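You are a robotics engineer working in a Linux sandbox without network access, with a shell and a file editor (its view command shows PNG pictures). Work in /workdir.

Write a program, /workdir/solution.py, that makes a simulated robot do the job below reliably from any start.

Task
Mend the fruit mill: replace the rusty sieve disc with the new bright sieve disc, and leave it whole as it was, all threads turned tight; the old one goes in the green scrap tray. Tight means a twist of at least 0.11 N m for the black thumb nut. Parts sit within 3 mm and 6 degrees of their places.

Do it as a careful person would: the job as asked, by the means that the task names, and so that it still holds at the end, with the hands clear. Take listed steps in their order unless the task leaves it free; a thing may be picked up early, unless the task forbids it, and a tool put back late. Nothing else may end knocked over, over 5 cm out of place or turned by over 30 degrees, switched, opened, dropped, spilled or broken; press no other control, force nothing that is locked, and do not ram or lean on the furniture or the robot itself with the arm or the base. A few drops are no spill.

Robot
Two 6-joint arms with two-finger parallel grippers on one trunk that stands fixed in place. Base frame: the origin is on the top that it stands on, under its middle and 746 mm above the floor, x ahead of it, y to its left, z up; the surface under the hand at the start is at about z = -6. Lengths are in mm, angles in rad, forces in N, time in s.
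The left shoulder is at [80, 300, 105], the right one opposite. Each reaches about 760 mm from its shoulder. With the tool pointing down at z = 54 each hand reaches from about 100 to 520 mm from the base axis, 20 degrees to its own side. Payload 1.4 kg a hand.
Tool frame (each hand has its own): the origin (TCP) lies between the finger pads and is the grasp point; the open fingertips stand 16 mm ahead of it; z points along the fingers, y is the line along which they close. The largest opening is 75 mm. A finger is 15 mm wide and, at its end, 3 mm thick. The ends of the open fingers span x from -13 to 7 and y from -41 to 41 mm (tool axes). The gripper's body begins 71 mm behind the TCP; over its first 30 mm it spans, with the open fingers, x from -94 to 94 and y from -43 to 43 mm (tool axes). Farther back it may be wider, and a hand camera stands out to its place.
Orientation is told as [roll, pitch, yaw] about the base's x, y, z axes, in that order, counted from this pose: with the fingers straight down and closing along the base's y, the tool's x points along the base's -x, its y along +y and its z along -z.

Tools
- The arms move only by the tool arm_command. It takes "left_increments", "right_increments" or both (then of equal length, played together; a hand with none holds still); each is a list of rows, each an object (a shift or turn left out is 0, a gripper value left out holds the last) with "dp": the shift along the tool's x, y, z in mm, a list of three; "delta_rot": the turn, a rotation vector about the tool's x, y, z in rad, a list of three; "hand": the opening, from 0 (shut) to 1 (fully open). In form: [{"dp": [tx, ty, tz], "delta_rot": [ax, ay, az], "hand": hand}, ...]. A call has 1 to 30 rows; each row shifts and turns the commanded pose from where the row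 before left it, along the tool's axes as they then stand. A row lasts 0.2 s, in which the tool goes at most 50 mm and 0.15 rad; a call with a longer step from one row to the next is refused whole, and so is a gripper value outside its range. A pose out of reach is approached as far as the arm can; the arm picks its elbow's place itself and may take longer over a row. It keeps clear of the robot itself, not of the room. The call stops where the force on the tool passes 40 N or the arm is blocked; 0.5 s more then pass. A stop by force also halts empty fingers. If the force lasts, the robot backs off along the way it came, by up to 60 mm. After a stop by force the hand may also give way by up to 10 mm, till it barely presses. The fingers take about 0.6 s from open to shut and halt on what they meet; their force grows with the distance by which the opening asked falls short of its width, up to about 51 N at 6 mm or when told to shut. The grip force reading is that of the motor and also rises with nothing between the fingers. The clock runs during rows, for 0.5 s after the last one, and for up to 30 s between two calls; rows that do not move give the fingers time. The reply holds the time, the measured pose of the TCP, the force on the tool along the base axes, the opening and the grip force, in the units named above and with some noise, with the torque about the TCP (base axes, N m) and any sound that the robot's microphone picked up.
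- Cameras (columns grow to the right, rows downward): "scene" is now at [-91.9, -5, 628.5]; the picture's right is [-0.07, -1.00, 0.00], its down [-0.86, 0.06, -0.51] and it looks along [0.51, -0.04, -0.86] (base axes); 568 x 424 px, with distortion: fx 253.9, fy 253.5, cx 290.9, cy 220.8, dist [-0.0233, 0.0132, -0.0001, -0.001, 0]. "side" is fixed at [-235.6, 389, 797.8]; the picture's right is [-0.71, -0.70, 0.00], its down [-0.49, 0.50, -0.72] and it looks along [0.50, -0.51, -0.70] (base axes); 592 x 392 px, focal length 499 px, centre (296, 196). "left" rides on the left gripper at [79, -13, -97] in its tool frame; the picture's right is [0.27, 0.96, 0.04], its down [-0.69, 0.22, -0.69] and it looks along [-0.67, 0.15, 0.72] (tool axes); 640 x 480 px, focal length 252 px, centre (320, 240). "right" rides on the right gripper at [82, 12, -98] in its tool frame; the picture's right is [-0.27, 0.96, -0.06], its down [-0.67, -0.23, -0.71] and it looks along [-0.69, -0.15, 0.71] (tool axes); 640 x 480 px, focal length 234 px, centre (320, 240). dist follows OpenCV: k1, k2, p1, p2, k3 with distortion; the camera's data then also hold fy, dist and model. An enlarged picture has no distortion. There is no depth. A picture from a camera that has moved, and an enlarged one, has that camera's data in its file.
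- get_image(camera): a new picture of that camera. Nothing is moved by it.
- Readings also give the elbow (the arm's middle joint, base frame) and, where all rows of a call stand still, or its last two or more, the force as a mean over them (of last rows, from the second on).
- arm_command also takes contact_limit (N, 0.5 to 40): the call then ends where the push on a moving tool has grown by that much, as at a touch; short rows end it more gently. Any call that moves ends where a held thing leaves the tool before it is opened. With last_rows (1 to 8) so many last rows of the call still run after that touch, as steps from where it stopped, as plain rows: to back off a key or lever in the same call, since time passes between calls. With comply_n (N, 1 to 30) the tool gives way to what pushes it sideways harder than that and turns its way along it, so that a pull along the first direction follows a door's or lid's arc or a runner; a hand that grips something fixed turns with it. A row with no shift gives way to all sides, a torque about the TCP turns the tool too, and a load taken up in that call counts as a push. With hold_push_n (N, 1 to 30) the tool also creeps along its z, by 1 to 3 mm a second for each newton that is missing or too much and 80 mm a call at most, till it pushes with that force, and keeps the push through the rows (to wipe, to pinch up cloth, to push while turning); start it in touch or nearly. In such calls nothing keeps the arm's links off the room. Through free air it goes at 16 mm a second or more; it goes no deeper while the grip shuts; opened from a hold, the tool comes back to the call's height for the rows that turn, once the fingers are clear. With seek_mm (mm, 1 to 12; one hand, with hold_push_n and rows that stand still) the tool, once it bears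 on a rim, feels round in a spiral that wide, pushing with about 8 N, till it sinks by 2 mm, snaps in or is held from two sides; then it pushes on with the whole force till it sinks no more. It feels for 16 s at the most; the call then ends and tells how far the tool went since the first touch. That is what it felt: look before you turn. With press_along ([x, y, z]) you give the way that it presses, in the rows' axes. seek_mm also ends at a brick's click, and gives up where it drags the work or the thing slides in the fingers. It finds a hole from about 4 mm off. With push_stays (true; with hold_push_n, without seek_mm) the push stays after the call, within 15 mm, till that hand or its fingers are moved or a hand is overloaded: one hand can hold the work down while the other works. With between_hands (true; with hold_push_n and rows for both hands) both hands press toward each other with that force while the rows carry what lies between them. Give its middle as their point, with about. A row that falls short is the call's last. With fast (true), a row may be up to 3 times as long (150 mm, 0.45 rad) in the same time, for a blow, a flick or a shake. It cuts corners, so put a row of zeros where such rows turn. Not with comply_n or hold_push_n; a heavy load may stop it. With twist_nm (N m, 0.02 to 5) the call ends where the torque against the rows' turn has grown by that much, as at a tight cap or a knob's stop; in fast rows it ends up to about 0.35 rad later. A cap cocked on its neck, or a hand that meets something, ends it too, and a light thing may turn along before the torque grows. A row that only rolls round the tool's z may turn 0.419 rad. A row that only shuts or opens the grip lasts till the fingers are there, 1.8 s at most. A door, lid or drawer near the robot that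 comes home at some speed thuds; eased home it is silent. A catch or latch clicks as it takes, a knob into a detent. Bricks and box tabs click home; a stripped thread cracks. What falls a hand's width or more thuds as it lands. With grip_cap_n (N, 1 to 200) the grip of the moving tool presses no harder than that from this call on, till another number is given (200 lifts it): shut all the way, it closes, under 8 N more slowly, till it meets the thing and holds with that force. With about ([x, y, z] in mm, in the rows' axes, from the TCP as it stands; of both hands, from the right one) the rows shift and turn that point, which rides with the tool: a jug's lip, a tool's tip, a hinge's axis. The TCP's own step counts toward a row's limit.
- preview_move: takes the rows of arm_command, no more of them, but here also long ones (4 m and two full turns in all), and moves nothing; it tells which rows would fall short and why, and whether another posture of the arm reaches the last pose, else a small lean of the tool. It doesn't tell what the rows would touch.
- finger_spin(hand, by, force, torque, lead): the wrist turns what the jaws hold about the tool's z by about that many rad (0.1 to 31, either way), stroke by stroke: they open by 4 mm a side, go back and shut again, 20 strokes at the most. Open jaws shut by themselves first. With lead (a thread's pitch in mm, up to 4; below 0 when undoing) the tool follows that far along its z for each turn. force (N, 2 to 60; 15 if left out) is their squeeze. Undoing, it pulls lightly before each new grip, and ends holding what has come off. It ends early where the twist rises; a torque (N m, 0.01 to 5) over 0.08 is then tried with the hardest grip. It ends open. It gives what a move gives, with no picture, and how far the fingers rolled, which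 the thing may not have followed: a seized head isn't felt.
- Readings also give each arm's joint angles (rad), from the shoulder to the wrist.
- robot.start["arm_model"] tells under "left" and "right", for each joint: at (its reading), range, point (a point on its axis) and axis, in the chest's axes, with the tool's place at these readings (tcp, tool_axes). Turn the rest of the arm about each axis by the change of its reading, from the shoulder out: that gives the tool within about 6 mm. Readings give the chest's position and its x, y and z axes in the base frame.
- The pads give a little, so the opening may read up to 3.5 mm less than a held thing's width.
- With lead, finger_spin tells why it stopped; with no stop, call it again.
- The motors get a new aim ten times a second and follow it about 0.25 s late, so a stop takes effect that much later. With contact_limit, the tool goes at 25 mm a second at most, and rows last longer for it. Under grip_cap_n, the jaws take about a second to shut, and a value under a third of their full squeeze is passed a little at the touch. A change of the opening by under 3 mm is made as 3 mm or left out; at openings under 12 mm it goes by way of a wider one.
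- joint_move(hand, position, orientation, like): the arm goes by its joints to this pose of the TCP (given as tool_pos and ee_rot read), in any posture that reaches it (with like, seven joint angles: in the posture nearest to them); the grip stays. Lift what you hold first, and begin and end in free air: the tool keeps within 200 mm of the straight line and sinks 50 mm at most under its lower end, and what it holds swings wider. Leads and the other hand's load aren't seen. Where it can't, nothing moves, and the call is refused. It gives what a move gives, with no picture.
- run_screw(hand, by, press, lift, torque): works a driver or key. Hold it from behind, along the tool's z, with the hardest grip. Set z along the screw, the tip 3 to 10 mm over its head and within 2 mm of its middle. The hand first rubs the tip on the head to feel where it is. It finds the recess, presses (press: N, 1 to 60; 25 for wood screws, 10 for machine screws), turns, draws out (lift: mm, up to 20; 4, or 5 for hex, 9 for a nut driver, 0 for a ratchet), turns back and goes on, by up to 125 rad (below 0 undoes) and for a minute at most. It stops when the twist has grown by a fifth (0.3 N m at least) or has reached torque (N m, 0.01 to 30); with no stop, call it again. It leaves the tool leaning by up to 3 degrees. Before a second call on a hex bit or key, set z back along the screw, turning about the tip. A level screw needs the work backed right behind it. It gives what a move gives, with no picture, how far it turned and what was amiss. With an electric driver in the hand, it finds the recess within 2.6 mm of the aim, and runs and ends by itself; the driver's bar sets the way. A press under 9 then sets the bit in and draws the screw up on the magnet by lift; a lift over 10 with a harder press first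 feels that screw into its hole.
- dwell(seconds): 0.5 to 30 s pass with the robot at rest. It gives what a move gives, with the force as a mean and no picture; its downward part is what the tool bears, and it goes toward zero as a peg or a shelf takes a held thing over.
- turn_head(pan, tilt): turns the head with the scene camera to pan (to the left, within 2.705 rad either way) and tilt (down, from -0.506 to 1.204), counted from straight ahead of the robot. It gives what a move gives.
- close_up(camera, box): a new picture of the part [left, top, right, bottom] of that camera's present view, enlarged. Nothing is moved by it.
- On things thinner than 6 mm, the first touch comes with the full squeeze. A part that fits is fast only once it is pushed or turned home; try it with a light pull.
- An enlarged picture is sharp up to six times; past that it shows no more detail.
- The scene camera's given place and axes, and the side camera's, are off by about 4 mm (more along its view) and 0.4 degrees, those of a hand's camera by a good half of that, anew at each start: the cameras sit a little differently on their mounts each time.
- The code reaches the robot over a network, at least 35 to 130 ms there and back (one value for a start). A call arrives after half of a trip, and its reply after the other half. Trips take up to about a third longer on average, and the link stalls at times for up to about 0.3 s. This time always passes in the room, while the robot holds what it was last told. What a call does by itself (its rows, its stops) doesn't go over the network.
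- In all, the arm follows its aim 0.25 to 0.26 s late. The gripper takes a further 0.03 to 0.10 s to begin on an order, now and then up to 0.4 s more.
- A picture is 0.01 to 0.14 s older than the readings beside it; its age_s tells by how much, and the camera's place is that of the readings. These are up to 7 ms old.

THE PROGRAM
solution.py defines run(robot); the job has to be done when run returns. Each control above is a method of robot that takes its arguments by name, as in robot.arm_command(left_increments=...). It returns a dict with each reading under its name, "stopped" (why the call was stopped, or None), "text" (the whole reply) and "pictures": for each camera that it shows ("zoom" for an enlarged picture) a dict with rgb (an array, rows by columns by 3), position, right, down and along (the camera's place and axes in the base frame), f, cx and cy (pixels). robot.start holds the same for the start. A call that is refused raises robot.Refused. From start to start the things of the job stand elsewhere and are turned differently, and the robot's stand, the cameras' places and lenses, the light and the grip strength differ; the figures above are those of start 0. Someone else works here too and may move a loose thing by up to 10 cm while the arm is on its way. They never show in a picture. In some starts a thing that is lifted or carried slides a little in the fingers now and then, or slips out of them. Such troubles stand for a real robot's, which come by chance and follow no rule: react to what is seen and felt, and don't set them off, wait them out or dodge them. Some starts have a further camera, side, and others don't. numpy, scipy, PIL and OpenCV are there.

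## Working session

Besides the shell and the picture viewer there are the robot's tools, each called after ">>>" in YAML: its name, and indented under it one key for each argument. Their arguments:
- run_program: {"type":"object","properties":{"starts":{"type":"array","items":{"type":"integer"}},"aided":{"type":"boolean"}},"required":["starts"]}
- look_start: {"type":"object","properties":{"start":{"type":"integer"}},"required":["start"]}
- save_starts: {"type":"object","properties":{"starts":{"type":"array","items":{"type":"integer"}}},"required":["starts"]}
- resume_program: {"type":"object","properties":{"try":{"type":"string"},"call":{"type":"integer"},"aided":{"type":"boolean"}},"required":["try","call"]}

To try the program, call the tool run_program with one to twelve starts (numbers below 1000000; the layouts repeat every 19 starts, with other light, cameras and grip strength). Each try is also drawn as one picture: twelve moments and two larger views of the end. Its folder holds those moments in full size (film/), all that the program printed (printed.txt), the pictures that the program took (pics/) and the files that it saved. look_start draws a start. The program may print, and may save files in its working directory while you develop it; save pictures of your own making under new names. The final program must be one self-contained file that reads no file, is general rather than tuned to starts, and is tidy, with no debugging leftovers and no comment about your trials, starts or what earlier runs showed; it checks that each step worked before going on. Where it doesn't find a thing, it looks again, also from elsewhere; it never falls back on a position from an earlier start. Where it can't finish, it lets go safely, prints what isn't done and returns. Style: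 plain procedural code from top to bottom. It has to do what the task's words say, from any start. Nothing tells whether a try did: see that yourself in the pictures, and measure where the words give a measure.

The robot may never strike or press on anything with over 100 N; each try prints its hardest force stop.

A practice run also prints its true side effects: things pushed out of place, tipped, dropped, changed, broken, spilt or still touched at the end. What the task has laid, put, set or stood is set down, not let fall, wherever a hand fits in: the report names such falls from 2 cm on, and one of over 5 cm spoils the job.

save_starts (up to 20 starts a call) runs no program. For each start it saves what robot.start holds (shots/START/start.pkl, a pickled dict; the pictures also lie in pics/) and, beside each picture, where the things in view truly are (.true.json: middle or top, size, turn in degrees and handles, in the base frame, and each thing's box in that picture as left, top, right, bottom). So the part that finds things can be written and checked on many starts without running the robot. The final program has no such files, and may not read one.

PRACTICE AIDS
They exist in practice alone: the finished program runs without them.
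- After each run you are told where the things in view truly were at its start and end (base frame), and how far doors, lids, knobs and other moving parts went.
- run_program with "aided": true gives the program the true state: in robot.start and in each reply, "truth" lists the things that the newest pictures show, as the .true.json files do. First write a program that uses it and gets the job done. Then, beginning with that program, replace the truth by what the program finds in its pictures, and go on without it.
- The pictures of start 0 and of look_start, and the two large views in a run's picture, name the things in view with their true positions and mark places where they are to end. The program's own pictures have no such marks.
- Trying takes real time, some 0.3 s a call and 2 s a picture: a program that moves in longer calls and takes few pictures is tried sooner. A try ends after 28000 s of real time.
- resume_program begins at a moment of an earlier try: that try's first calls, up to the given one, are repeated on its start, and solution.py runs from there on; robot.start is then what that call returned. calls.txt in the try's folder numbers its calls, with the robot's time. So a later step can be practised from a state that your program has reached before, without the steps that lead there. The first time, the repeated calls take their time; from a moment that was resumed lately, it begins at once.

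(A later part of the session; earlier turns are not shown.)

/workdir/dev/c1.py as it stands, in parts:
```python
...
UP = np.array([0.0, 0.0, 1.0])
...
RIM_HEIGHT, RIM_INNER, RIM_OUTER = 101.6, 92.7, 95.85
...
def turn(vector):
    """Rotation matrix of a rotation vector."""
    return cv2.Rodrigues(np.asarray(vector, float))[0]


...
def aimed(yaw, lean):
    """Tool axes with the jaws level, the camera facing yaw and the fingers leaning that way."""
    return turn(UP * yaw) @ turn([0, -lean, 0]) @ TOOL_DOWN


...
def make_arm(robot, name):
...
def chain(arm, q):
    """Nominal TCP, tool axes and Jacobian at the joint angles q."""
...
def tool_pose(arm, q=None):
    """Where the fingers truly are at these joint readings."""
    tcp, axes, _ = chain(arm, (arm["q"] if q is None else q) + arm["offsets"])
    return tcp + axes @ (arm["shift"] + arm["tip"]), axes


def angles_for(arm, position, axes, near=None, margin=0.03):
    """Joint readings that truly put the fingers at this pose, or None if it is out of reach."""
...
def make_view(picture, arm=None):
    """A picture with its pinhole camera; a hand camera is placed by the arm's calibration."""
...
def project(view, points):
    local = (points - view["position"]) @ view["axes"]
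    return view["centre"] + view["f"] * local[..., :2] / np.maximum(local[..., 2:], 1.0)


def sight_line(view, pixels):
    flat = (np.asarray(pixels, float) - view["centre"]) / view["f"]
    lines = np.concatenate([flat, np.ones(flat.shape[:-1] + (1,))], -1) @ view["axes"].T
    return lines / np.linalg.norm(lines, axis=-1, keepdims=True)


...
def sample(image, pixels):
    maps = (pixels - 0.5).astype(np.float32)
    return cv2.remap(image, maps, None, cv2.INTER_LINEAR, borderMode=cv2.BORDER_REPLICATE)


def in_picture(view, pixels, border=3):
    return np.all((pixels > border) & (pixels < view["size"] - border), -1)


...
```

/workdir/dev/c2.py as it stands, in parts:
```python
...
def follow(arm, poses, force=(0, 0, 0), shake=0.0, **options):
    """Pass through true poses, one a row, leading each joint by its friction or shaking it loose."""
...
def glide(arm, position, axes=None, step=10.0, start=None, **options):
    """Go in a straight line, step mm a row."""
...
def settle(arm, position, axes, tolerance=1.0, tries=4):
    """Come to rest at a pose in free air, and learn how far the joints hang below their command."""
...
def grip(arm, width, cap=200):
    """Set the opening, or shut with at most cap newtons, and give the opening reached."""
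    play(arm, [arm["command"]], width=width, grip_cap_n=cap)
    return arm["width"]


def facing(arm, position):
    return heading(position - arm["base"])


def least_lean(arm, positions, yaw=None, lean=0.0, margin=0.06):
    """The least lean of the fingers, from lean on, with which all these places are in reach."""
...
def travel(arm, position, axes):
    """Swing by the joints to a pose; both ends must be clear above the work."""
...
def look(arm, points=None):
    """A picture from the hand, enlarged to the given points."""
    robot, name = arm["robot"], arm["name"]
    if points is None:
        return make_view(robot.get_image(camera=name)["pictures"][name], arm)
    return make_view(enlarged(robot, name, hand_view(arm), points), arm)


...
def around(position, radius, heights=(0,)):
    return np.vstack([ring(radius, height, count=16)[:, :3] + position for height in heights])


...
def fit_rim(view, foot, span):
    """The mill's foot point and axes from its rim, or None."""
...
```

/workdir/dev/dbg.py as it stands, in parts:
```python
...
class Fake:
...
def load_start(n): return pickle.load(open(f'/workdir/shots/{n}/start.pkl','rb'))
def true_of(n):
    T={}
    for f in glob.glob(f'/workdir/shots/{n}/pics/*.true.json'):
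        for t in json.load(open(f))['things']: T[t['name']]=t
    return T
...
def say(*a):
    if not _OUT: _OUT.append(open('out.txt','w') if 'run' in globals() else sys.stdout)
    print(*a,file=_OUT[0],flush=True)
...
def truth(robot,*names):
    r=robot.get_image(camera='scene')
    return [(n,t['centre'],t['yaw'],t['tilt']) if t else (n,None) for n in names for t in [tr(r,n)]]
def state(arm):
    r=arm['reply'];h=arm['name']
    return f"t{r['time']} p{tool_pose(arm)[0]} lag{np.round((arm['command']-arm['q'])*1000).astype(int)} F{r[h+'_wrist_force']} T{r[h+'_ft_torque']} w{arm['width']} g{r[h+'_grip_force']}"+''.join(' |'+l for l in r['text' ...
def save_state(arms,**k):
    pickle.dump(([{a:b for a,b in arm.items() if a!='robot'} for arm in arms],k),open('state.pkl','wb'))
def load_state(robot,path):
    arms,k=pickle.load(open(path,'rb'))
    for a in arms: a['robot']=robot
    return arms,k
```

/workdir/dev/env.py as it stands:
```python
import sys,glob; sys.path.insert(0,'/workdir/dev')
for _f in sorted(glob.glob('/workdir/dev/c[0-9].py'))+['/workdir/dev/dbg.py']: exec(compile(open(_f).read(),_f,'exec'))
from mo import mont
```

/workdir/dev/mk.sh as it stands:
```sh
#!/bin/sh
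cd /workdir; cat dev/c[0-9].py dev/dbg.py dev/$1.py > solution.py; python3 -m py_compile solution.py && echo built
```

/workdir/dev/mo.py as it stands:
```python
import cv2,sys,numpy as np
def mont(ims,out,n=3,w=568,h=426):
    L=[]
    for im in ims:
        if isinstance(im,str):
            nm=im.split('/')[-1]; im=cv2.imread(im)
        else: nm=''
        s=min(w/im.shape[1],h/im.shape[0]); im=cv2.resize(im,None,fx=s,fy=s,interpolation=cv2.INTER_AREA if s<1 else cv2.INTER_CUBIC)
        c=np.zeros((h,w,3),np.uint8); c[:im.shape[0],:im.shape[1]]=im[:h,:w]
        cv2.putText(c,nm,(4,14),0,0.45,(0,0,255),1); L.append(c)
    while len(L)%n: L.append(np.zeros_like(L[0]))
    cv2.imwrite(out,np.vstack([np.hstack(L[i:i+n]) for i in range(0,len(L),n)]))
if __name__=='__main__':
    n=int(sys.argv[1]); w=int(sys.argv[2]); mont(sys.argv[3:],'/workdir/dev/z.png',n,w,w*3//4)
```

View /workdir/dev/z.png

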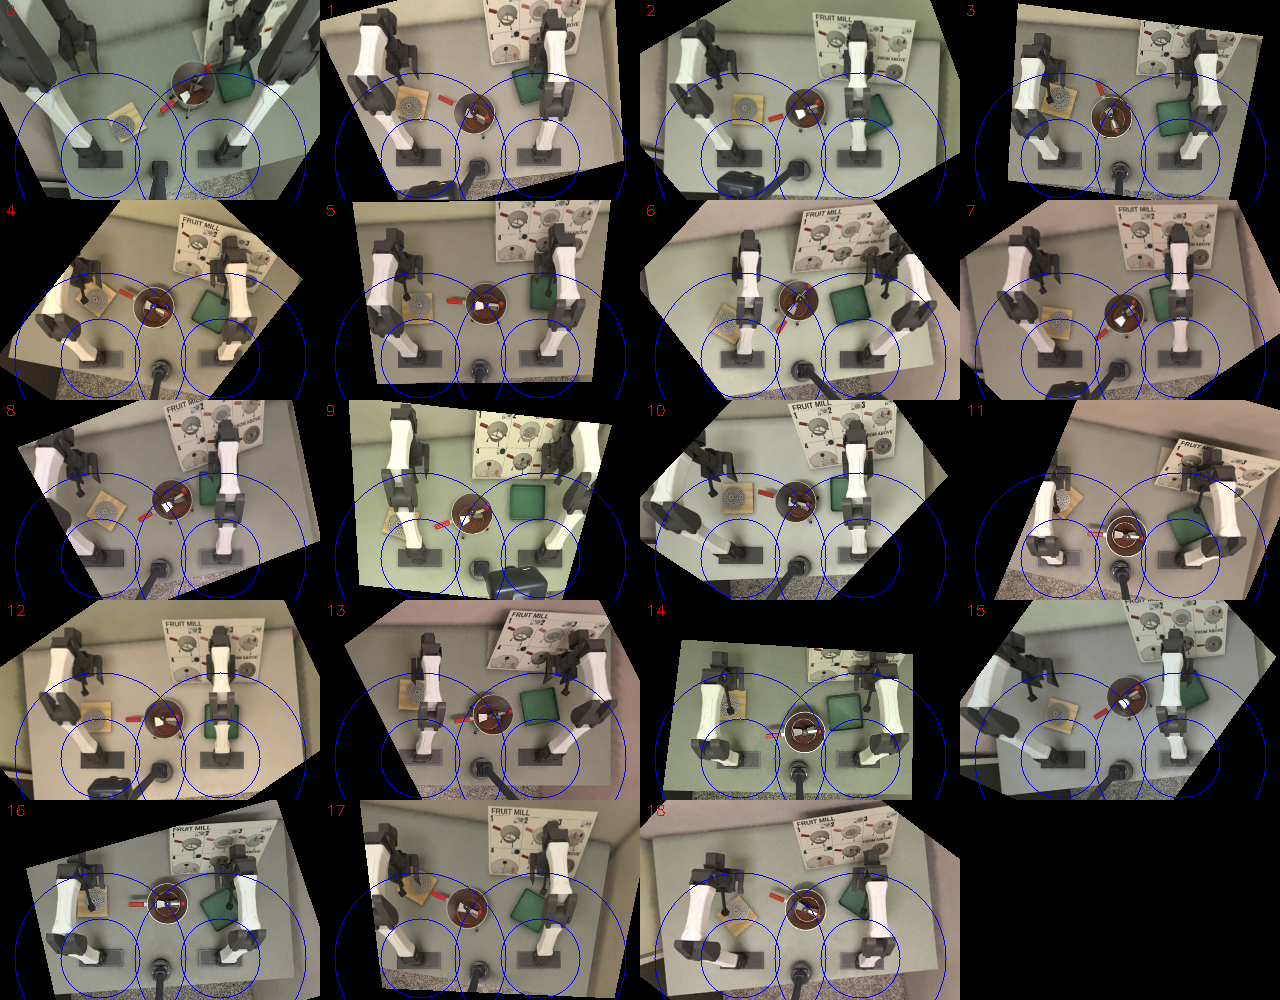

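```bash
cd /workdir; cat > dev/e8.py <<'EOF'
import time
def hp(point,yaw,lean,depth=10):
    R=aimed(yaw,lean); return point-R[:,2]*depth,R
def over(a,point,yaw=None,lean=0.2):
    yaw=facing(a,point) if yaw is None else yaw
    return hp(point,yaw,least_lean(a,[point+UP*10],yaw,lean))
def near(a,r=40,h=(-40,10)): return look(a,around(tool_pose(a)[0],r,h))
def put(a,point,yaw,lean,names):
    glide(a,*hp(point+UP*15,yaw,lean),step=15); settle(a,*hp(point+UP*15,yaw,lean),tries=1)
    for dz in (5,-1,-7):
        glide(a,*hp(point+UP*dz,yaw,lean),step=2,shake=1.5); say('  down',dz,state(a))
    say(truth(a['robot'],*names))
    follow(a,[tool_pose(a)]); grip(a,46); say('  open',state(a))
    glide(a,*hp(point+UP*40,yaw,lean),step=8); say('  left',truth(a['robot'],*names))
def run(robot):
    arms,K=load_state(robot,'/workdir/runs/010_start1/state.pkl'); foot=K['foot']; lean=K['lean']
    a=arms[0]; yaw=facing(a,foot); near(a)
    glide(a,*hp(foot+UP*175,yaw,.25))
    spot=np.array([200,520,foot[2]]); travel(a,*over(a,spot+UP*175))
    put(a,spot+UP*7,facing(a,spot),lean,['nut']); near(a,40,(-60,0))
    glide(a,*over(a,spot+UP*175),step=25); travel(a,*over(a,foot+UP*175))
    settle(a,*hp(foot+UP*160,yaw,.2),tries=1)
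    v=look(a,around(foot+UP*RIM_HEIGHT,100)); f,ax=fit_rim(v,foot,.03); say('rim',f+ax[:,2]*126-UP*126-foot,ax[:,2]); foot=f+ax[:,2]*126-UP*126
    look(a,around(foot,25,(90,130)))
    glide(a,*hp(foot+UP*107,yaw,.2),step=6); settle(a,*hp(foot+UP*107,yaw,.2),tries=2); say('at crank',state(a))
    grip(a,0); say('shut',state(a)); near(a,70,(-80,30))
    for z in (130,160,190,210):
        glide(a,*hp(foot+UP*z,yaw,.2),step=4,shake=1.0); say('lift',z,state(a),truth(robot,'crank','steel','rusty'))
    near(a,70,(-80,30))
    glide(a,*over(a,foot+UP*230))
    spot=np.array([340,540,foot[2]]); travel(a,*over(a,spot+UP*230)); near(a,70,(-80,30))
    put(a,spot+UP*68,facing(a,spot),.2,['crank']); near(a,80,(-120,0))
    glide(a,*over(a,spot+UP*175),step=25); travel(a,*over(a,foot+UP*175))
    settle(a,*hp(foot+UP*160,yaw,.3),tries=1)
    v=look(a,around(foot+UP*RIM_HEIGHT,100)); f,ax=fit_rim(v,foot,.03); say('rim',f+ax[:,2]*126-UP*126-foot,ax[:,2]); foot=f+ax[:,2]*126-UP*126
    for z in (80,60,53,47):
        glide(a,*hp(foot+UP*z,yaw,.3),step=8 if z>70 else 2,shake=1.5); say('into bowl',z,state(a))
    settle(a,*hp(foot+UP*47,yaw,.3),tries=1); say('at hub',state(a),truth(robot,'steel','rusty')); near(a)
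    grip(a,0); say('shut',state(a)); near(a,65,(-20,-10))
    for z in (60,90,120,150):
        glide(a,*hp(foot+UP*z,yaw,.3),step=4,shake=1.0); say('lift',z,state(a),truth(robot,'crank','steel','rusty'))
    look(a)
    save_state(arms,foot=foot,lean=lean)
EOF
dev/mk.sh e8
```

```text
built
```

>>> resume_program:
  try: "010_start1"
  call: 172
  aided: true

```text
start 1: the program ran to its end; ended at 510 s after 69 calls; force stops 0; side effects: fm rusty is still touched; picture: runs/011_start1/film.png
truly, at the start (base frame, mm): steel fruit mill middle [261.0, 45.0, 59.0], turned -116.0 degrees; bright sieve disc middle [304.0, 334.0, 14.0], turned 88.0 degrees; paddle crank middle [237.0, -5.0, 84.0], turned -116.0 degrees; black thumb nut middle [243.0, 7.0, 117.0], turned -116.0 degrees; rusty sieve disc middle [243.0, 7.0, 39.0], turned -116.0 degrees; scrap top [419.0, -267.0, 0.0], turned -73.0 degrees; green scrap tray middle [419.0, -267.0, 7.0], turned -73.0 degrees; sieve board middle [325.0, 330.0, 0.0], turned -102.0 degrees; fruit mill leaflet middle [636.0, -262.0, 128.0], turned -82.0 degrees
truly, at the end (base frame, mm): steel fruit mill middle [260.0, 44.0, 59.0], turned -115.0 degrees; bright sieve disc middle [304.0, 334.0, 14.0], turned 88.0 degrees; paddle crank middle [345.0, 469.0, 11.0], turned -18.0 degrees; black thumb nut middle [219.0, 512.0, 3.0], turned -43.0 degrees; rusty sieve disc middle [241.0, 8.0, 131.0], turned -117.0 degrees; scrap top [419.0, -267.0, 0.0], turned -73.0 degrees; green scrap tray middle [419.0, -267.0, 7.0], turned -73.0 degrees; sieve board middle [325.0, 330.0, 0.0], turned -102.0 degrees; fruit mill leaflet middle [636.0, -262.0, 128.0], turned -82.0 degrees
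```

```bash
cd /workdir; cat runs/011_start1/out.txt | cut -c1-330; ls runs/011_start1/pics
```

```text
  down 5 t403.2 p[195.72 514.87  14.93] lag[ -5   8  -3 -22 -10  -4] F[0.3, 1.4, -0.9] T[-0.03, 0.07, 0.05] w26.8 g22.0
  down -1 t405.3 p[195.51 515.53  12.35] lag[ -2  17   2 -32 -10  -5] F[0.4, -1.5, 2.9] T[-0.02, 0.14, 0.04] w26.8 g21.8
  down -7 t407.6 p[195.3  515.15  11.81] lag[ -4  46  -3 -37 -10   2] F[-2.4, -2.9, 5.1] T[-0.01, 0.08, 0.0] w26.8 g22.2
[('nut', [220.0, 513.0, 5.0], -43.0, 1)]
  open t410.0 p[194.2  514.39  13.15] lag[ -1   9  -2 -11  -3  -4] F[3.8, 3.9, 0.4] T[-0.06, 0.03, 0.06] w45.8 g0.1
  left [('nut', [219.0, 512.0, 3.0], -43.0, 0)]
rim [ 0.2  -1.03 -0.13] [0. 0. 1.]
at crank t433.9 p[246.03  12.12 107.49] lag[ -9 -19  12 -10  -2  -9] F[0.3, 0.0, -1.5] T[-0.05, -0.03, -0.02] w45.8 g0.2
shut t434.9 p[244.97  11.48 107.89] lag[-10 -19  14 -11   3 -10] F[-0.3, -1.3, -0.3] T[-0.03, 0.01, -0.01] w20.8 g52.8
lift 130 t437.5 p[245.8   11.57 129.16] lag[-11 -21   7  -3  -1 -12] F[0.5, -0.5, -1.7] T[-0.07, -0.04, 0.01] w20.8 g52.9 [('crank', [238.0, -6.0, 105.0], -114.0, 1), ('steel', [260.0, 43.0, 59.0], -115.0, 0), ('rusty', [242.0, 5.0, 39.0], -115.0, 0)]
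lift 160 t440.5 p[245.88  12.38 162.84] lag[ -9 -11   8  -6  -1 -12] F[-3.6, 5.7, -5.3] T[-0.07, -0.05, 0.02] w20.8 g53.0 [('crank', [237.0, -5.0, 140.0], -113.0, 1), ('steel', [260.0, 43.0, 59.0], -115.0, 0), ('rusty', [242.0, 5.0, 39.0], -115.0, 0)]
lift 190 t443.3 p[245.45  13.04 192.52] lag[-9 -4 -3  1  1 -8] F[-2.7, 6.7, -6.3] T[-0.05, -0.03, -0.01] w20.8 g52.8 [('crank', [237.0, -5.0, 171.0], -114.0, 1), ('steel', [260.0, 43.0, 59.0], -115.0, 0), ('rusty', [242.0, 5.0, 39.0], -115.0, 0)]
lift 210 t445.5 p[245.51  12.24 212.43] lag[-10 -16  13 -11  -1 -12] F[-3.0, 4.9, -6.2] T[-0.05, -0.04, -0.02] w20.8 g52.5 [('crank', [237.0, -5.0, 189.0], -114.0, 1), ('steel', [260.0, 43.0, 59.0], -115.0, 0), ('rusty', [242.0, 5.0, 39.0], -115.0, 0)]
  down 5 t462.7 p[334.62 537.06  76.28] lag[ -8   4  -8 -19 -14  -9] F[0.8, 0.8, 0.0] T[-0.01, 0.06, 0.03] w20.5 g53.3
  down -1 t464.7 p[334.67 537.22  71.05] lag[ -8   6  -7 -20 -14  -9] F[1.6, 0.3, -0.2] T[0.01, 0.09, 0.0] w20.5 g52.9
  down -7 t466.9 p[335.61 538.04  67.73] lag[ -7  10  -1 -22 -14  -8] F[0.9, 0.9, 0.5] T[-0.02, 0.08, 0.02] w20.2 g53.2
[('crank', [371.0, 524.0, 45.0], -19.0, 1)]
  open t469.3 p[336.   538.37  68.39] lag[-9 -2 -2 -7 -8 -8] F[3.5, 3.3, 0.1] T[-0.03, 0.02, -0.02] w46.2 g0.1
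  left [('crank', [345.0, 469.0, 11.0], -18.0, 97)]
rim [ 0.36 -0.44  0.12] [-0.  0.  1.]
into bowl 80 t486.5 p[246.24  12.02  81.79] lag[-12 -13   7  -9  -5  -3] F[0.5, 1.0, -0.6] T[0.01, -0.03, -0.04] w46.2 g0.1
into bowl 60 t489.5 p[245.98  12.97  64.4 ] lag[-10  -1   3 -10  -3  -1] F[-2.7, 3.9, -2.6] T[-0.06, 0.02, -0.02] w46.2 g0.1
into bowl 53 t491.6 p[246.85  11.77  57.81] lag[-10 -14  21 -24  -7 -11] F[1.0, -1.6, 1.1] T[0.09, 0.04, 0.01] w46.2 g0.0
into bowl 47 t493.6 p[247.09  10.9   54.6 ] lag[-11  -8  24 -26  -7 -11] F[1.2, -2.5, 2.0] T[0.04, 0.07, 0.02] w46.5 g0.1
at hub t496.9 p[247.41  10.49  54.67] lag[-10  -2  16 -15  -5  -8] F[-0.3, -0.2, 1.4] T[-0.16, -0.05, 0.02] w46.5 g0.1 [('steel', [260.0, 43.0, 59.0], -115.0, 0), ('rusty', [242.0, 5.0, 39.0], -115.0, 0)]
shut t498.2 p[246.76   9.77  54.97] lag[-12  -3  18 -17  -2  -9] F[1.1, -0.9, 2.4] T[0.06, -0.04, 0.0] w20.0 g53.3
lift 60 t499.8 p[246.63  10.46  56.01] lag[-12  -9 -11  25  -1  -5] F[-1.3, 1.7, -3.4] T[-0.08, -0.03, -0.01] w20.0 g53.5 [('crank', [345.0, 469.0, 11.0], -18.0, 97), ('steel', [260.0, 44.0, 59.0], -115.0, 0), ('rusty', [243.0, 6.0, 40.0], -117.0, 0)]
lift 90 t503.1 p[246.61   9.93  82.29] lag[-13 -23  -8  21  -1  -4] F[-0.1, 0.3, -4.2] T[-0.13, 0.01, -0.01] w19.8 g53.0 [('crank', [345.0, 469.0, 11.0], -18.0, 97), ('steel', [260.0, 44.0, 59.0], -115.0, 0), ('rusty', [243.0, 6.0, 66.0], -117.0, 1)]
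lift 120 t506.3 p[247.29  10.1  113.39] lag[-11 -19  -8  17  -1  -4] F[-1.1, 0.2, -3.5] T[-0.07, 0.01, 0.0] w19.8 g53.0 [('crank', [345.0, 469.0, 11.0], -18.0, 97), ('steel', [260.0, 44.0, 59.0], -115.0, 0), ('rusty', [243.0, 6.0, 97.0], -117.0, 1)]
lift 150 t509.5 p[247.49  11.83 147.06] lag[ -6 -15   2   0   2  -1] F[-2.3, 3.6, -3.1] T[-0.09, -0.06, 0.03] w19.8 g52.7 [('crank', [345.0, 469.0, 11.0], -18.0, 97), ('steel', [260.0, 44.0, 59.0], -115.0, 0), ('rusty', [241.0, 8.0, 131.0], -117.0, 1)]
209_zoom.json
209_zoom.png
210_zoom.json
210_zoom.png
219_scene.json
219_scene.png
223_scene.json
223_scene.png
224_zoom.json
224_zoom.png
228_zoom.json
228_zoom.png
229_zoom.json
229_zoom.png
235_zoom.json
235_zoom.png
237_scene.json
237_scene.png
239_scene.json
239_scene.png
241_scene.json
241_scene.png
243_scene.json
243_scene.png
244_zoom.json
244_zoom.png
247_zoom.json
247_zoom.png
253_scene.json
253_scene.png
257_scene.json
257_scene.png
258_zoom.json
258_zoom.png
262_zoom.json
262_zoom.png
269_scene.json
269_scene.png
270_zoom.json
270_zoom.png
272_zoom.json
272_zoom.png
274_scene.json
274_scene.png
276_scene.json
276_scene.png
278_scene.json
278_scene.png
280_scene.json
280_scene.png
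281_left.json
281_left.png
```

```bash
cd /workdir/runs/011_start1/pics; stat -c '%y %n' ../solution.py ../out.txt ../film.png 209_zoom.png 281_left.png; python3 /workdir/dev/mo.py 3 520 209_zoom.png 224_zoom.png 228_zoom.png 229_zoom.png 235_zoom.png 244_zoom.png 247_zoom.png 258_zoom.png 262_zoom.png 270_zoom.png 272_zoom.png 281_left.png
```

```text
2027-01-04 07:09:43.623062706 +0000 ../solution.py
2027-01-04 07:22:30.490228379 +0000 ../out.txt
1970-01-01 00:00:00.000000000 +0000 ../film.png
1970-01-01 00:00:00.000000000 +0000 209_zoom.png
1970-01-01 00:00:00.000000000 +0000 281_left.png
```

View /workdir/dev/z.png

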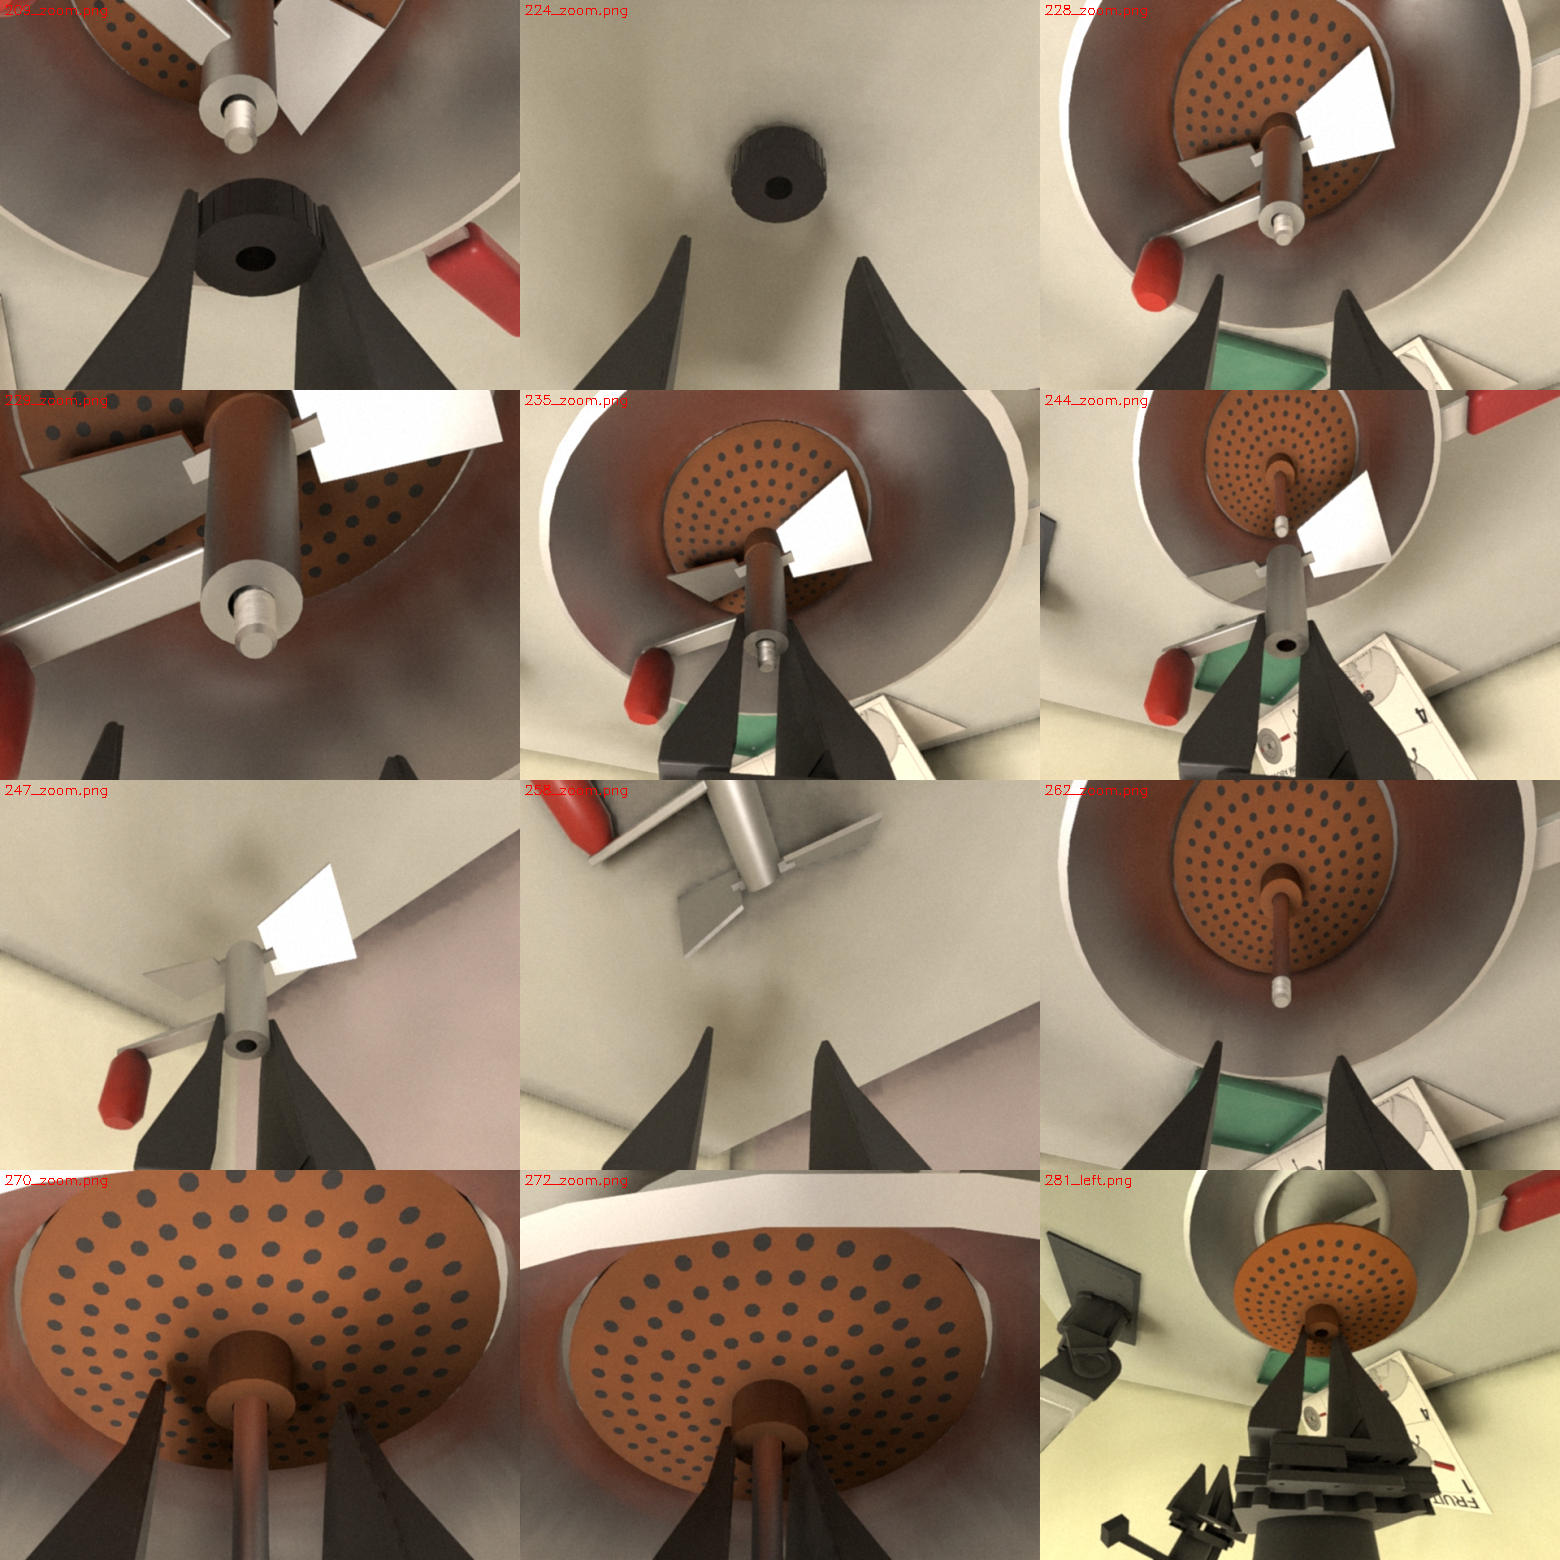

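```bash
cd /workdir; cat > dev/t3.py <<'EOF'
exec(open('/workdir/dev/env.py').read())
arms,K=load_state(None,'runs/011_start1/state.pkl'); a=arms[0]
for p,yaw,lean,true in [((195.5,515.5,12.35),None,.2,(220,513,4)),((335.6,538,67.7),None,.2,(371-13.4*np.cos(-.33),524-13.4*np.sin(-.33),45+19)),((245.5,12.2,212.4),None,.2,(237+5.4,-5+12.2,189+19)),((247.5,11.8,147),None,.3,(241,8,131+3)),((243.55,11.65,157.17),-.994+1.2,.2,(243,8,150))]:
    p=np.array(p); R=aimed(facing(a,p) if yaw is None else yaw,lean); q=angles_for(a,p,R); raw,A,_=chain(a,q)
    print('believed',p+R[:,2]*10,'raw',raw+A[:,2]*10,'true',np.array(true),'q',q)
EOF
python3 dev/t3.py; ps aux --sort=-%cpu | head -8 | cut -c1-200; cat runs/011_start1/calls.txt | tail -70 | tr '\n' ';'
```

```text
believed [196.56 517.18   2.55] raw [213.85 524.72   7.48] true [220 513   4] q [-0.97  0.01  2.24  0.63  1.56 -0.03]
believed [337.1 539.3  57.9] raw [358.08 537.61  64.19] true [358.32 528.34  64.  ] q [-0.67  0.35  1.6   0.93  1.56 -0.03]
USER       PID %CPU %MEM    VSZ   RSS TTY      STAT START   TIME COMMAND
root         1  0.3  0.3  64588 12720 ?        S<Ll 07:06   0:03 /process_api --firecracker-init --addr 0.0.0.0:2024 --max-ws-buffer-size 32768 --block-local-connections --log-vsock-port 5002 --contro
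root      1044  0.2  0.0      0     0 ?        I    07:19   0:00 [kdamond.0]
root        50  0.0  0.0      0     0 ?        I    07:06   0:00 [kworker/1:1-events_power_efficient]
root         9  0.0  0.0      0     0 ?        I    07:06   0:00 [kworker/0:0-events_power_efficient]
root        15  0.0  0.0      0     0 ?        I    07:06   0:00 [rcu_preempt]
root        41  0.0  0.0      0     0 ?        S    07:06   0:00 [kcompactd0]
172 384.4 s close_up;173 384.5 s close_up;174 388.0 s arm_command;175 394.2 s arm_command;176 397.5 s arm_command;177 400.7 s arm_command;178 403.2 s arm_command;179 405.3 s arm_command;180 407.6 s arm_command;181 407.7 s get_image;182 409.0 s arm_command;183 410.0 s arm_command;184 412.1 s arm_command;185 412.2 s get_image;186 412.4 s close_up;187 414.6 s arm_command;188 420.9 s arm_command;189 424.1 s arm_command;190 424.3 s close_up;191 424.5 s close_up;192 427.4 s arm_command;193 430.6 s arm_command;194 433.9 s arm_command;195 434.9 s arm_command;196 435.1 s close_up;197 437.5 s arm_command;198 437.7 s get_image;199 440.5 s arm_command;200 440.7 s get_image;201 443.3 s arm_command;202 443.5 s get_image;203 445.5 s arm_command;204 445.7 s get_image;205 445.8 s close_up;206 447.3 s arm_command;207 453.5 s arm_command;208 453.7 s close_up;209 456.9 s arm_command;210 460.2 s arm_command;211 462.7 s arm_command;212 464.7 s arm_command;213 466.9 s arm_command;214 467.0 s get_image;215 468.3 s arm_command;216 469.3 s arm_command;217 471.6 s arm_command;218 471.7 s get_image;219 471.9 s close_up;220 473.5 s arm_command;221 479.8 s arm_command;222 483.0 s arm_command;223 483.2 s close_up;224 486.5 s arm_command;225 489.5 s arm_command;226 491.6 s arm_command;227 493.6 s arm_command;228 496.9 s arm_command;229 497.0 s get_image;230 497.2 s close_up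;231 498.2 s arm_command;232 498.4 s close_up;233 499.8 s arm_command;234 500.0 s get_image;235 503.1 s arm_command;236 503.2 s get_image;237 506.3 s arm_command;238 506.4 s get_image;239 509.5 s arm_command;240 509.6 s get_image;241 509.7 s get_image;Traceback (most recent call last):
  File "/workdir/dev/t3.py", line 4, in <module>
    p=np.array(p); R=aimed(facing(a,p) if yaw is None else yaw,lean); q=angles_for(a,p,R); raw,A,_=chain(a,q)
                                                                                                   ~~~~~^^^^^
  File "/workdir/dev/c1.py", line 87, in chain
    for point, axis, angle in zip(arm["points"], arm["axes"], q - arm["at"]):
                                                              ~~^~~~~~~~~~~
TypeError: unsupported operand type(s) for -: 'NoneType' and 'float'
```

```bash
cd /workdir; cat >> dev/dbg.py <<'EOF'
def load_pic(path):
    d=json.load(open(path[:-4]+'.json')); d['rgb']=np.ascontiguousarray(cv2.imread(path)[:,:,::-1]); return d
EOF
mkdir -p keep; cp -r runs/011_start1 keep/; cat > dev/t4.py <<'EOF'
exec(open('/workdir/dev/env.py').read())
arms,K=load_state(None,'keep/011_start1/state.pkl'); a=arms[0]; foot=K['foot']
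a['q']=angles_for(a,foot+UP*150,aimed(facing(a,foot),.3))
v=make_view(load_pic('keep/011_start1/pics/262_zoom.png'),a)
f,ax=fit_rim(v,foot,.03); print(f,ax[:,2],v['n'])
g=np.arange(-70,70.01,.2); X,Y=np.meshgrid(g,g)
im=sample(v['rgb'],project(v,np.dstack([X,Y,0*X+37.2])@ax.T+f))
r=np.log(im[...,0].astype(np.float32)+10)
d=cv2.GaussianBlur(r,(0,0),15)-cv2.GaussianBlur(r,(0,0),6)
pk=(d==cv2.dilate(d,np.ones((21,21))))&(d>.1)
P=np.c_[X[pk],Y[pk]]; R=np.hypot(*P.T)
print(np.sort(R).round(1))
out=np.ascontiguousarray(im[:,:,::-1])
for y,x in zip(*np.nonzero(pk)): cv2.circle(out,(int(x),int(y)),2,(0,255,0),-1)
cv2.circle(out,(350,350),290,(255,255,0),1)
cv2.imwrite('dev/z.png',out)
EOF
python3 dev/t4.py
```

```text
[248.08  10.13  -7.64] [-0.  0.  1.] 135
[ 4.6  9.7 10.1 10.1 17.5 17.8 18.1 18.2 18.4 18.7 18.9 19.1 19.1 19.2 25.5 25.5 25.6 25.7 25.7 25.7 26.  26.  26.1 26.2 26.4 26.5 26.6 26.8 26.9 27.  27.1 27.1 27.2 27.2 27.2 27.3 33.5 33.5 33.6 33.7 33.8 33.9 34.
 34.1 34.3 34.4 34.6 34.6 34.8 34.8 35.  35.  35.1 35.1 35.2 35.3 35.3 35.4 41.6 41.6 41.6 41.7 41.7 41.7 41.8 41.8 41.9 41.9 42.1 42.1 42.2 42.2 42.3 42.4 42.5 42.6 42.6 42.7 42.8 43.  43.  43.1 43.1 43.2 43.2 43.2
 43.3 43.3 43.4 43.4 43.5 43.5 43.6 49.6 49.7 49.7 49.7 49.8 49.8 49.8 50.  50.  50.1 50.2 50.3 50.3 50.3 50.4 50.5 50.6 50.7 50.8 50.9 51.  51.  51.1 51.1 51.2 51.2 51.3 51.4 51.4 52.3 53.  59.2 59.2 59.3 59.3 59.4
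 59.5 59.5 59.6 59.6 59.6 59.7 59.8 59.9 60.1 60.2 60.2 60.3 60.3 60.3 60.3 60.4 60.5 60.5 60.6 60.6 60.7 60.7 60.8 60.9 61.4 71.9 72.6 73.1 78.5 83.7 87.  91.4 91.5 95.5]
```

View /workdir/dev/z.png

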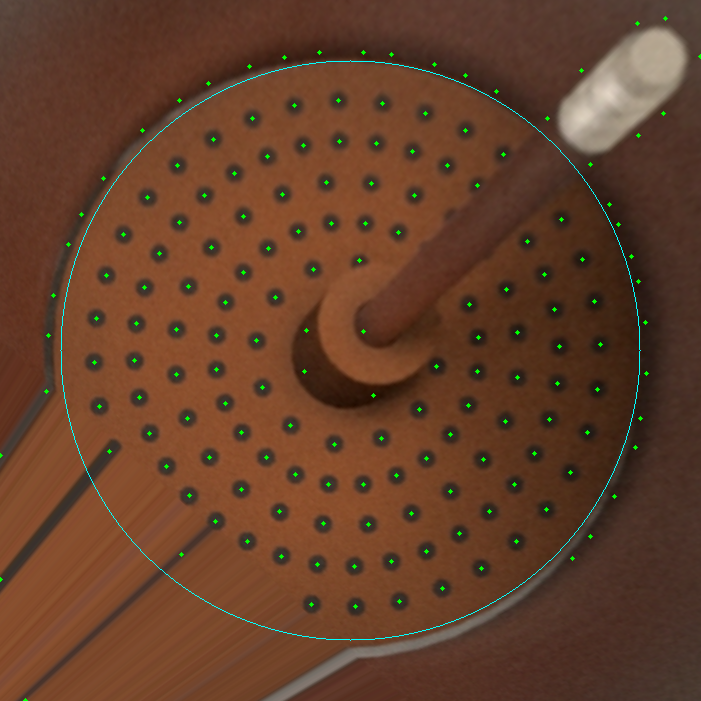

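```bash
cd /workdir; cat > dev/c3.py <<'EOF'


# ---------------------------------------------------------------- finding things

HOLE_RINGS = np.array([18.0, 26.0, 34.0, 42.0, 50.0])
BENCH = np.array([300.0, 0.0, -6.0])


def flattened(view, position, axes, span, step):
    """The picture laid on a plane: a grid of points, their log colours, and which of them are in view."""
    line = np.arange(-span, span + step / 2, step)
    points = position + line[None, :, None] * axes[:, 0] + line[:, None, None] * axes[:, 1]
    pixels = project(view, points)
    ahead = (points - view["position"]) @ view["axes"][:, 2] > 20
    return points, np.log(sample(view["image"], pixels) + 10), in_picture(view, pixels) & ahead


def radii(span, step):
    line = np.arange(-span, span + step / 2, step, dtype=np.float32)
    return line[None, :], line[:, None], np.hypot(line[None, :], line[:, None]) + 1e-6


def dark_spots(view, position, axes, span, step):
    """The grid on a plane, where it shows sieve holes, and the exact pixels of these."""
    points, colours, visible = flattened(view, position, axes, span, step)
    shade = cv2.GaussianBlur(colours[..., 0], (0, 0), 1.3 / step) * (1.3 / step) ** 2 / 4
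    xx, xy, yy = (cv2.Sobel(shade, cv2.CV_32F, 2 - k, k) for k in range(3))
    depth = (xx + yy) / 2 - np.hypot((xx - yy) / 2, xy)
    window = np.ones((2 * int(2.5 / step) + 1,) * 2, np.uint8)
    spots = (depth == cv2.dilate(depth, window)) & (depth > 0.025) & (depth > 0.2 * (xx + yy)) & visible
    weights = np.maximum(depth, 0).astype(float) ** 2 + 1e-9
    middles = cv2.blur(points * weights[..., None], window.shape)[spots] / cv2.blur(weights, window.shape)[spots, None]
    return points, spots, project(view, middles)


def fit_holes(view, pixels, position, axes):
    """The pose of a disc's plate that puts these pixels on its rings of holes, and how many lie there."""
    lines = sight_line(view, pixels)

    def posed(x):
        return position + x[:3], axes @ turn([x[3] / 100, x[4] / 100, 0])

    def misses(x):
        at, turned = posed(x)
        eye, rays = (view["position"] - at) @ turned, lines @ turned
        radius = np.linalg.norm(eye - rays * eye[2] / rays[:, 2:], axis=1)
        return np.r_[radius - HOLE_RINGS[np.abs(radius[:, None] - HOLE_RINGS).argmin(1)], x / 50]

    x = np.zeros(5)
    for scale in (1.5, 0.4):
        x = least_squares(misses, x, loss="cauchy", f_scale=scale, max_nfev=20).x
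    return (*posed(x), np.sum(np.abs(misses(x)[:-5]) < 0.5))


def fit_disc(view, position, axes, span):
    """The pose of a sieve disc's plate near the given one, or None."""
    points, spots, pixels = dark_spots(view, position, axes, span + 55, 1.0)
    radius = radii(54, 1.0)[2]
    pattern = np.cos(2 * np.pi * (radius - HOLE_RINGS[0]) / 8) * (np.abs(radius - 34) < 20)
    votes = cv2.filter2D(spots.astype(np.float32), -1, pattern.astype(np.float32), borderType=cv2.BORDER_CONSTANT)
    view['votes']=votes.max(); view['n']=0
    if votes.max() < 12:
        return None
    position, axes, count = fit_holes(view, pixels, points.reshape(-1, 3)[votes.argmax()], axes)
    if count < 25:
        return None
    position, axes, count = fit_holes(view, dark_spots(view, position, axes, 56, 0.5)[2], position, axes)
    view['n']=count
    return (position, axes) if count >= 40 else None


def spot_mill(view, near, span):
    """Roughly where a picture shows the bowl's rim: the mill's foot point, or None."""
    points, colours, visible = flattened(view, near + UP * RIM_HEIGHT, np.eye(3), span + 100, 2.0)
    shade = cv2.GaussianBlur(colours.mean(2), (0, 0), 1.2)
    slopes = np.array([cv2.Sobel(shade, cv2.CV_32F, 1, 0), cv2.Sobel(shade, cv2.CV_32F, 0, 1)])
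    slopes *= visible / (np.hypot(*slopes) + 0.15)
    x, y, radius = radii(100, 2.0)
    band = np.abs(radius - RIM_INNER + 2) < 3
    scores = sum(cv2.filter2D(slope, -1, band * way / radius / band.sum(), borderType=cv2.BORDER_CONSTANT)
                 for slope, way in zip(slopes, (x, y)))
    view['scores']=scores; view['points']=points
    return points.reshape(-1, 3)[scores.argmax()] - UP * RIM_HEIGHT if scores.max() > 0.0 else None
EOF
cat > dev/t5.py <<'EOF'
exec(open('/workdir/dev/env.py').read())
import time
arms,K=load_state(None,'keep/011_start1/state.pkl'); a=arms[0]; foot=K['foot']
a['q']=angles_for(a,foot+UP*150,aimed(facing(a,foot),.3))
for n,z in ((228,38),(235,38),(244,38),(262,38),(270,38),(272,38),(281,130)):
    v=make_view(load_pic(glob.glob(f'keep/011_start1/pics/{n}_*.png')[0]),a); t=time.time()
    r=fit_disc(v,foot+UP*z,np.eye(3),25); t=time.time()-t; print(n,v['votes'],v['n'],round(t,2),r and (r[0]-foot,r[1][:,2]*57.3),end=' ')
    m=fit_rim(v,foot,.03); print(v['n'],m and ((r[0]-m[0])@m[1],m[1][:,2]*57.3))
for n in range(19):
    s=load_start(n); T=true_of(n); nut=np.array(T['black thumb nut']['centre']); out=[]
    for c in('scene','side'):
        v=make_view(s['pictures'][c]); t=time.time(); p=spot_mill(v,BENCH,400); t=time.time()-t
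        far=np.hypot(*(v['points']-p)[...,:2].transpose(2,0,1))>25
        out.append(f"{c} {(p-nut)[:2]} {v['scores'].max():.2f} {v['scores'][far].max():.2f} t{t:.2f}")
    a=make_arm(Fake(s),'left'); v=make_view(s['pictures']['left'],a); d=np.array(T['bright sieve disc']['centre']); t=time.time()
    r=fit_disc(v,d-UP*5,np.eye(3),150)
    print(n,*out,v['votes'].round(),v['n'],r and r[0]-d,round(time.time()-t,2))
EOF
python3 dev/t5.py
```

```text
228 64.0427 71 0.02 (array([-2.06,  1.77, 40.09]), array([ 0.12,  0.04, 57.3 ])) 125 (array([-1.61,  1.55, 40.21]), array([ 0.11,  0.13, 57.3 ]))
235 64.17273 71 0.02 (array([-2.83,  2.02, 40.17]), array([-0.07,  0.12, 57.3 ])) 141 (array([-1.54,  1.43, 38.77]), array([-0.08,  0.08, 57.3 ]))
244 109.92143 116 0.02 (array([-1.63,  0.82, 39.9 ]), array([-0.01,  0.12, 57.3 ])) 112 (array([-1.62,  1.5 , 41.1 ]), array([ 0.1 ,  0.02, 57.3 ]))
262 111.319305 120 0.02 (array([-1.62,  1.28, 39.76]), array([-0.  ,  0.19, 57.3 ])) 135 (array([-1.66,  1.59, 39.77]), array([-0.02,  0.2 , 57.3 ]))
270 85.9551 113 0.02 (array([-3.72,  1.82, 39.72]), array([-0.03,  0.18, 57.3 ])) 1 None
272 87.37445 114 0.02 (array([-3.01,  2.22, 39.95]), array([ 0.11,  0.22, 57.3 ])) 7 None
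281 98.58552 114 0.02 (array([ -3.33,   4.83, 131.94]), array([ 1.19, -0.53, 57.29])) 99 (array([ -3.12,   4.18, 131.74]), array([-0.03,  0.27, 57.3 ]))
0 scene [-1.  4.] 0.60 0.41 t0.07 side [-37.  66.] 0.52 0.38 t0.05 0.0 0 None 0.02
1 scene [9. 9.] 0.88 0.44 t0.06 side [-3.  1.] 0.79 0.47 t0.05 58.0 66 [  7.31   6.34 -11.87] 0.03
2 scene [1. 5.] 0.87 0.52 t0.05 side [3. 1.] 0.58 0.53 t0.05 49.0 53 [  3.73   6.2  -11.8 ] 0.04
3 scene [-10.   2.] 0.86 0.39 t0.05 side [380. 108.] 0.45 0.43 t0.05 124.0 132 [-4.9  -5.37 -4.37] 0.03
4 scene [-4.  3.] 0.75 0.51 t0.05 side [-4. -3.] 0.85 0.45 t0.05 106.0 132 [ 6.06  6.01 -9.63] 0.03
5 scene [3. 0.] 0.89 0.44 t0.05 side [ 1. -8.] 0.88 0.44 t0.05 74.0 116 [-8.87  2.63  1.13] 0.03
6 scene [ -4. -10.] 0.87 0.46 t0.05 side [-168.  -90.] 0.63 0.53 t0.05 14.0 0 None 0.02
7 scene [-2.  4.] 0.87 0.48 t0.05 side [-2.  6.] 0.78 0.40 t0.05 0.0 0 None 0.02
8 scene [ 2. -2.] 0.85 0.38 t0.05 side [ 4. -4.] 0.69 0.40 t0.06 33.0 34 None 0.05
9 scene [4. 0.] 0.88 0.43 t0.05 side [-4.  0.] 0.84 0.53 t0.05 1.0 0 None 0.02
10 scene [14.  2.] 0.88 0.60 t0.05 side [-2.  0.] 0.51 0.43 t0.05 94.0 124 [-3.14  1.73 -0.77] 0.03
11 scene [-5. -1.] 0.82 0.45 t0.05 side [-5.  3.] 0.47 0.41 t0.05 113.0 128 [-6.23  5.14 -3.31] 0.03
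12 scene [-6. -9.] 0.86 0.51 t0.05 side [ 6. -5.] 0.78 0.56 t0.05 16.0 0 None 0.03
13 scene [ 8. -1.] 0.86 0.41 t0.06 side [ 2. -5.] 0.63 0.53 t0.05 106.0 131 [-0.62  1.55 -2.71] 0.03
14 scene [-5.  8.] 0.75 0.45 t0.05 side [ 5. -6.] 0.54 0.50 t0.05 36.0 111 [-13.1   -0.73   5.87] 0.04
15 scene [-7. -6.] 0.79 0.55 t0.05 side [-7.  4.] 0.54 0.54 t0.05 59.0 63 [-0.24  8.63 -5.93] 0.03
16 scene [ 1. -3.] 0.73 0.50 t0.05 side [-7. -1.] 0.65 0.47 t0.05 44.0 132 [-7.7   8.81  2.68] 0.03
17 scene [-8. 10.] 0.84 0.45 t0.05 side [ 2. -6.] 0.76 0.40 t0.05 107.0 128 [ 4.01  3.94 -6.18] 0.03
18 scene [-9. -7.] 0.87 0.45 t0.05 side [ -57. -153.] 0.48 0.48 t0.05 64.0 81 [ -6.16 -10.88   1.49] 0.03
```

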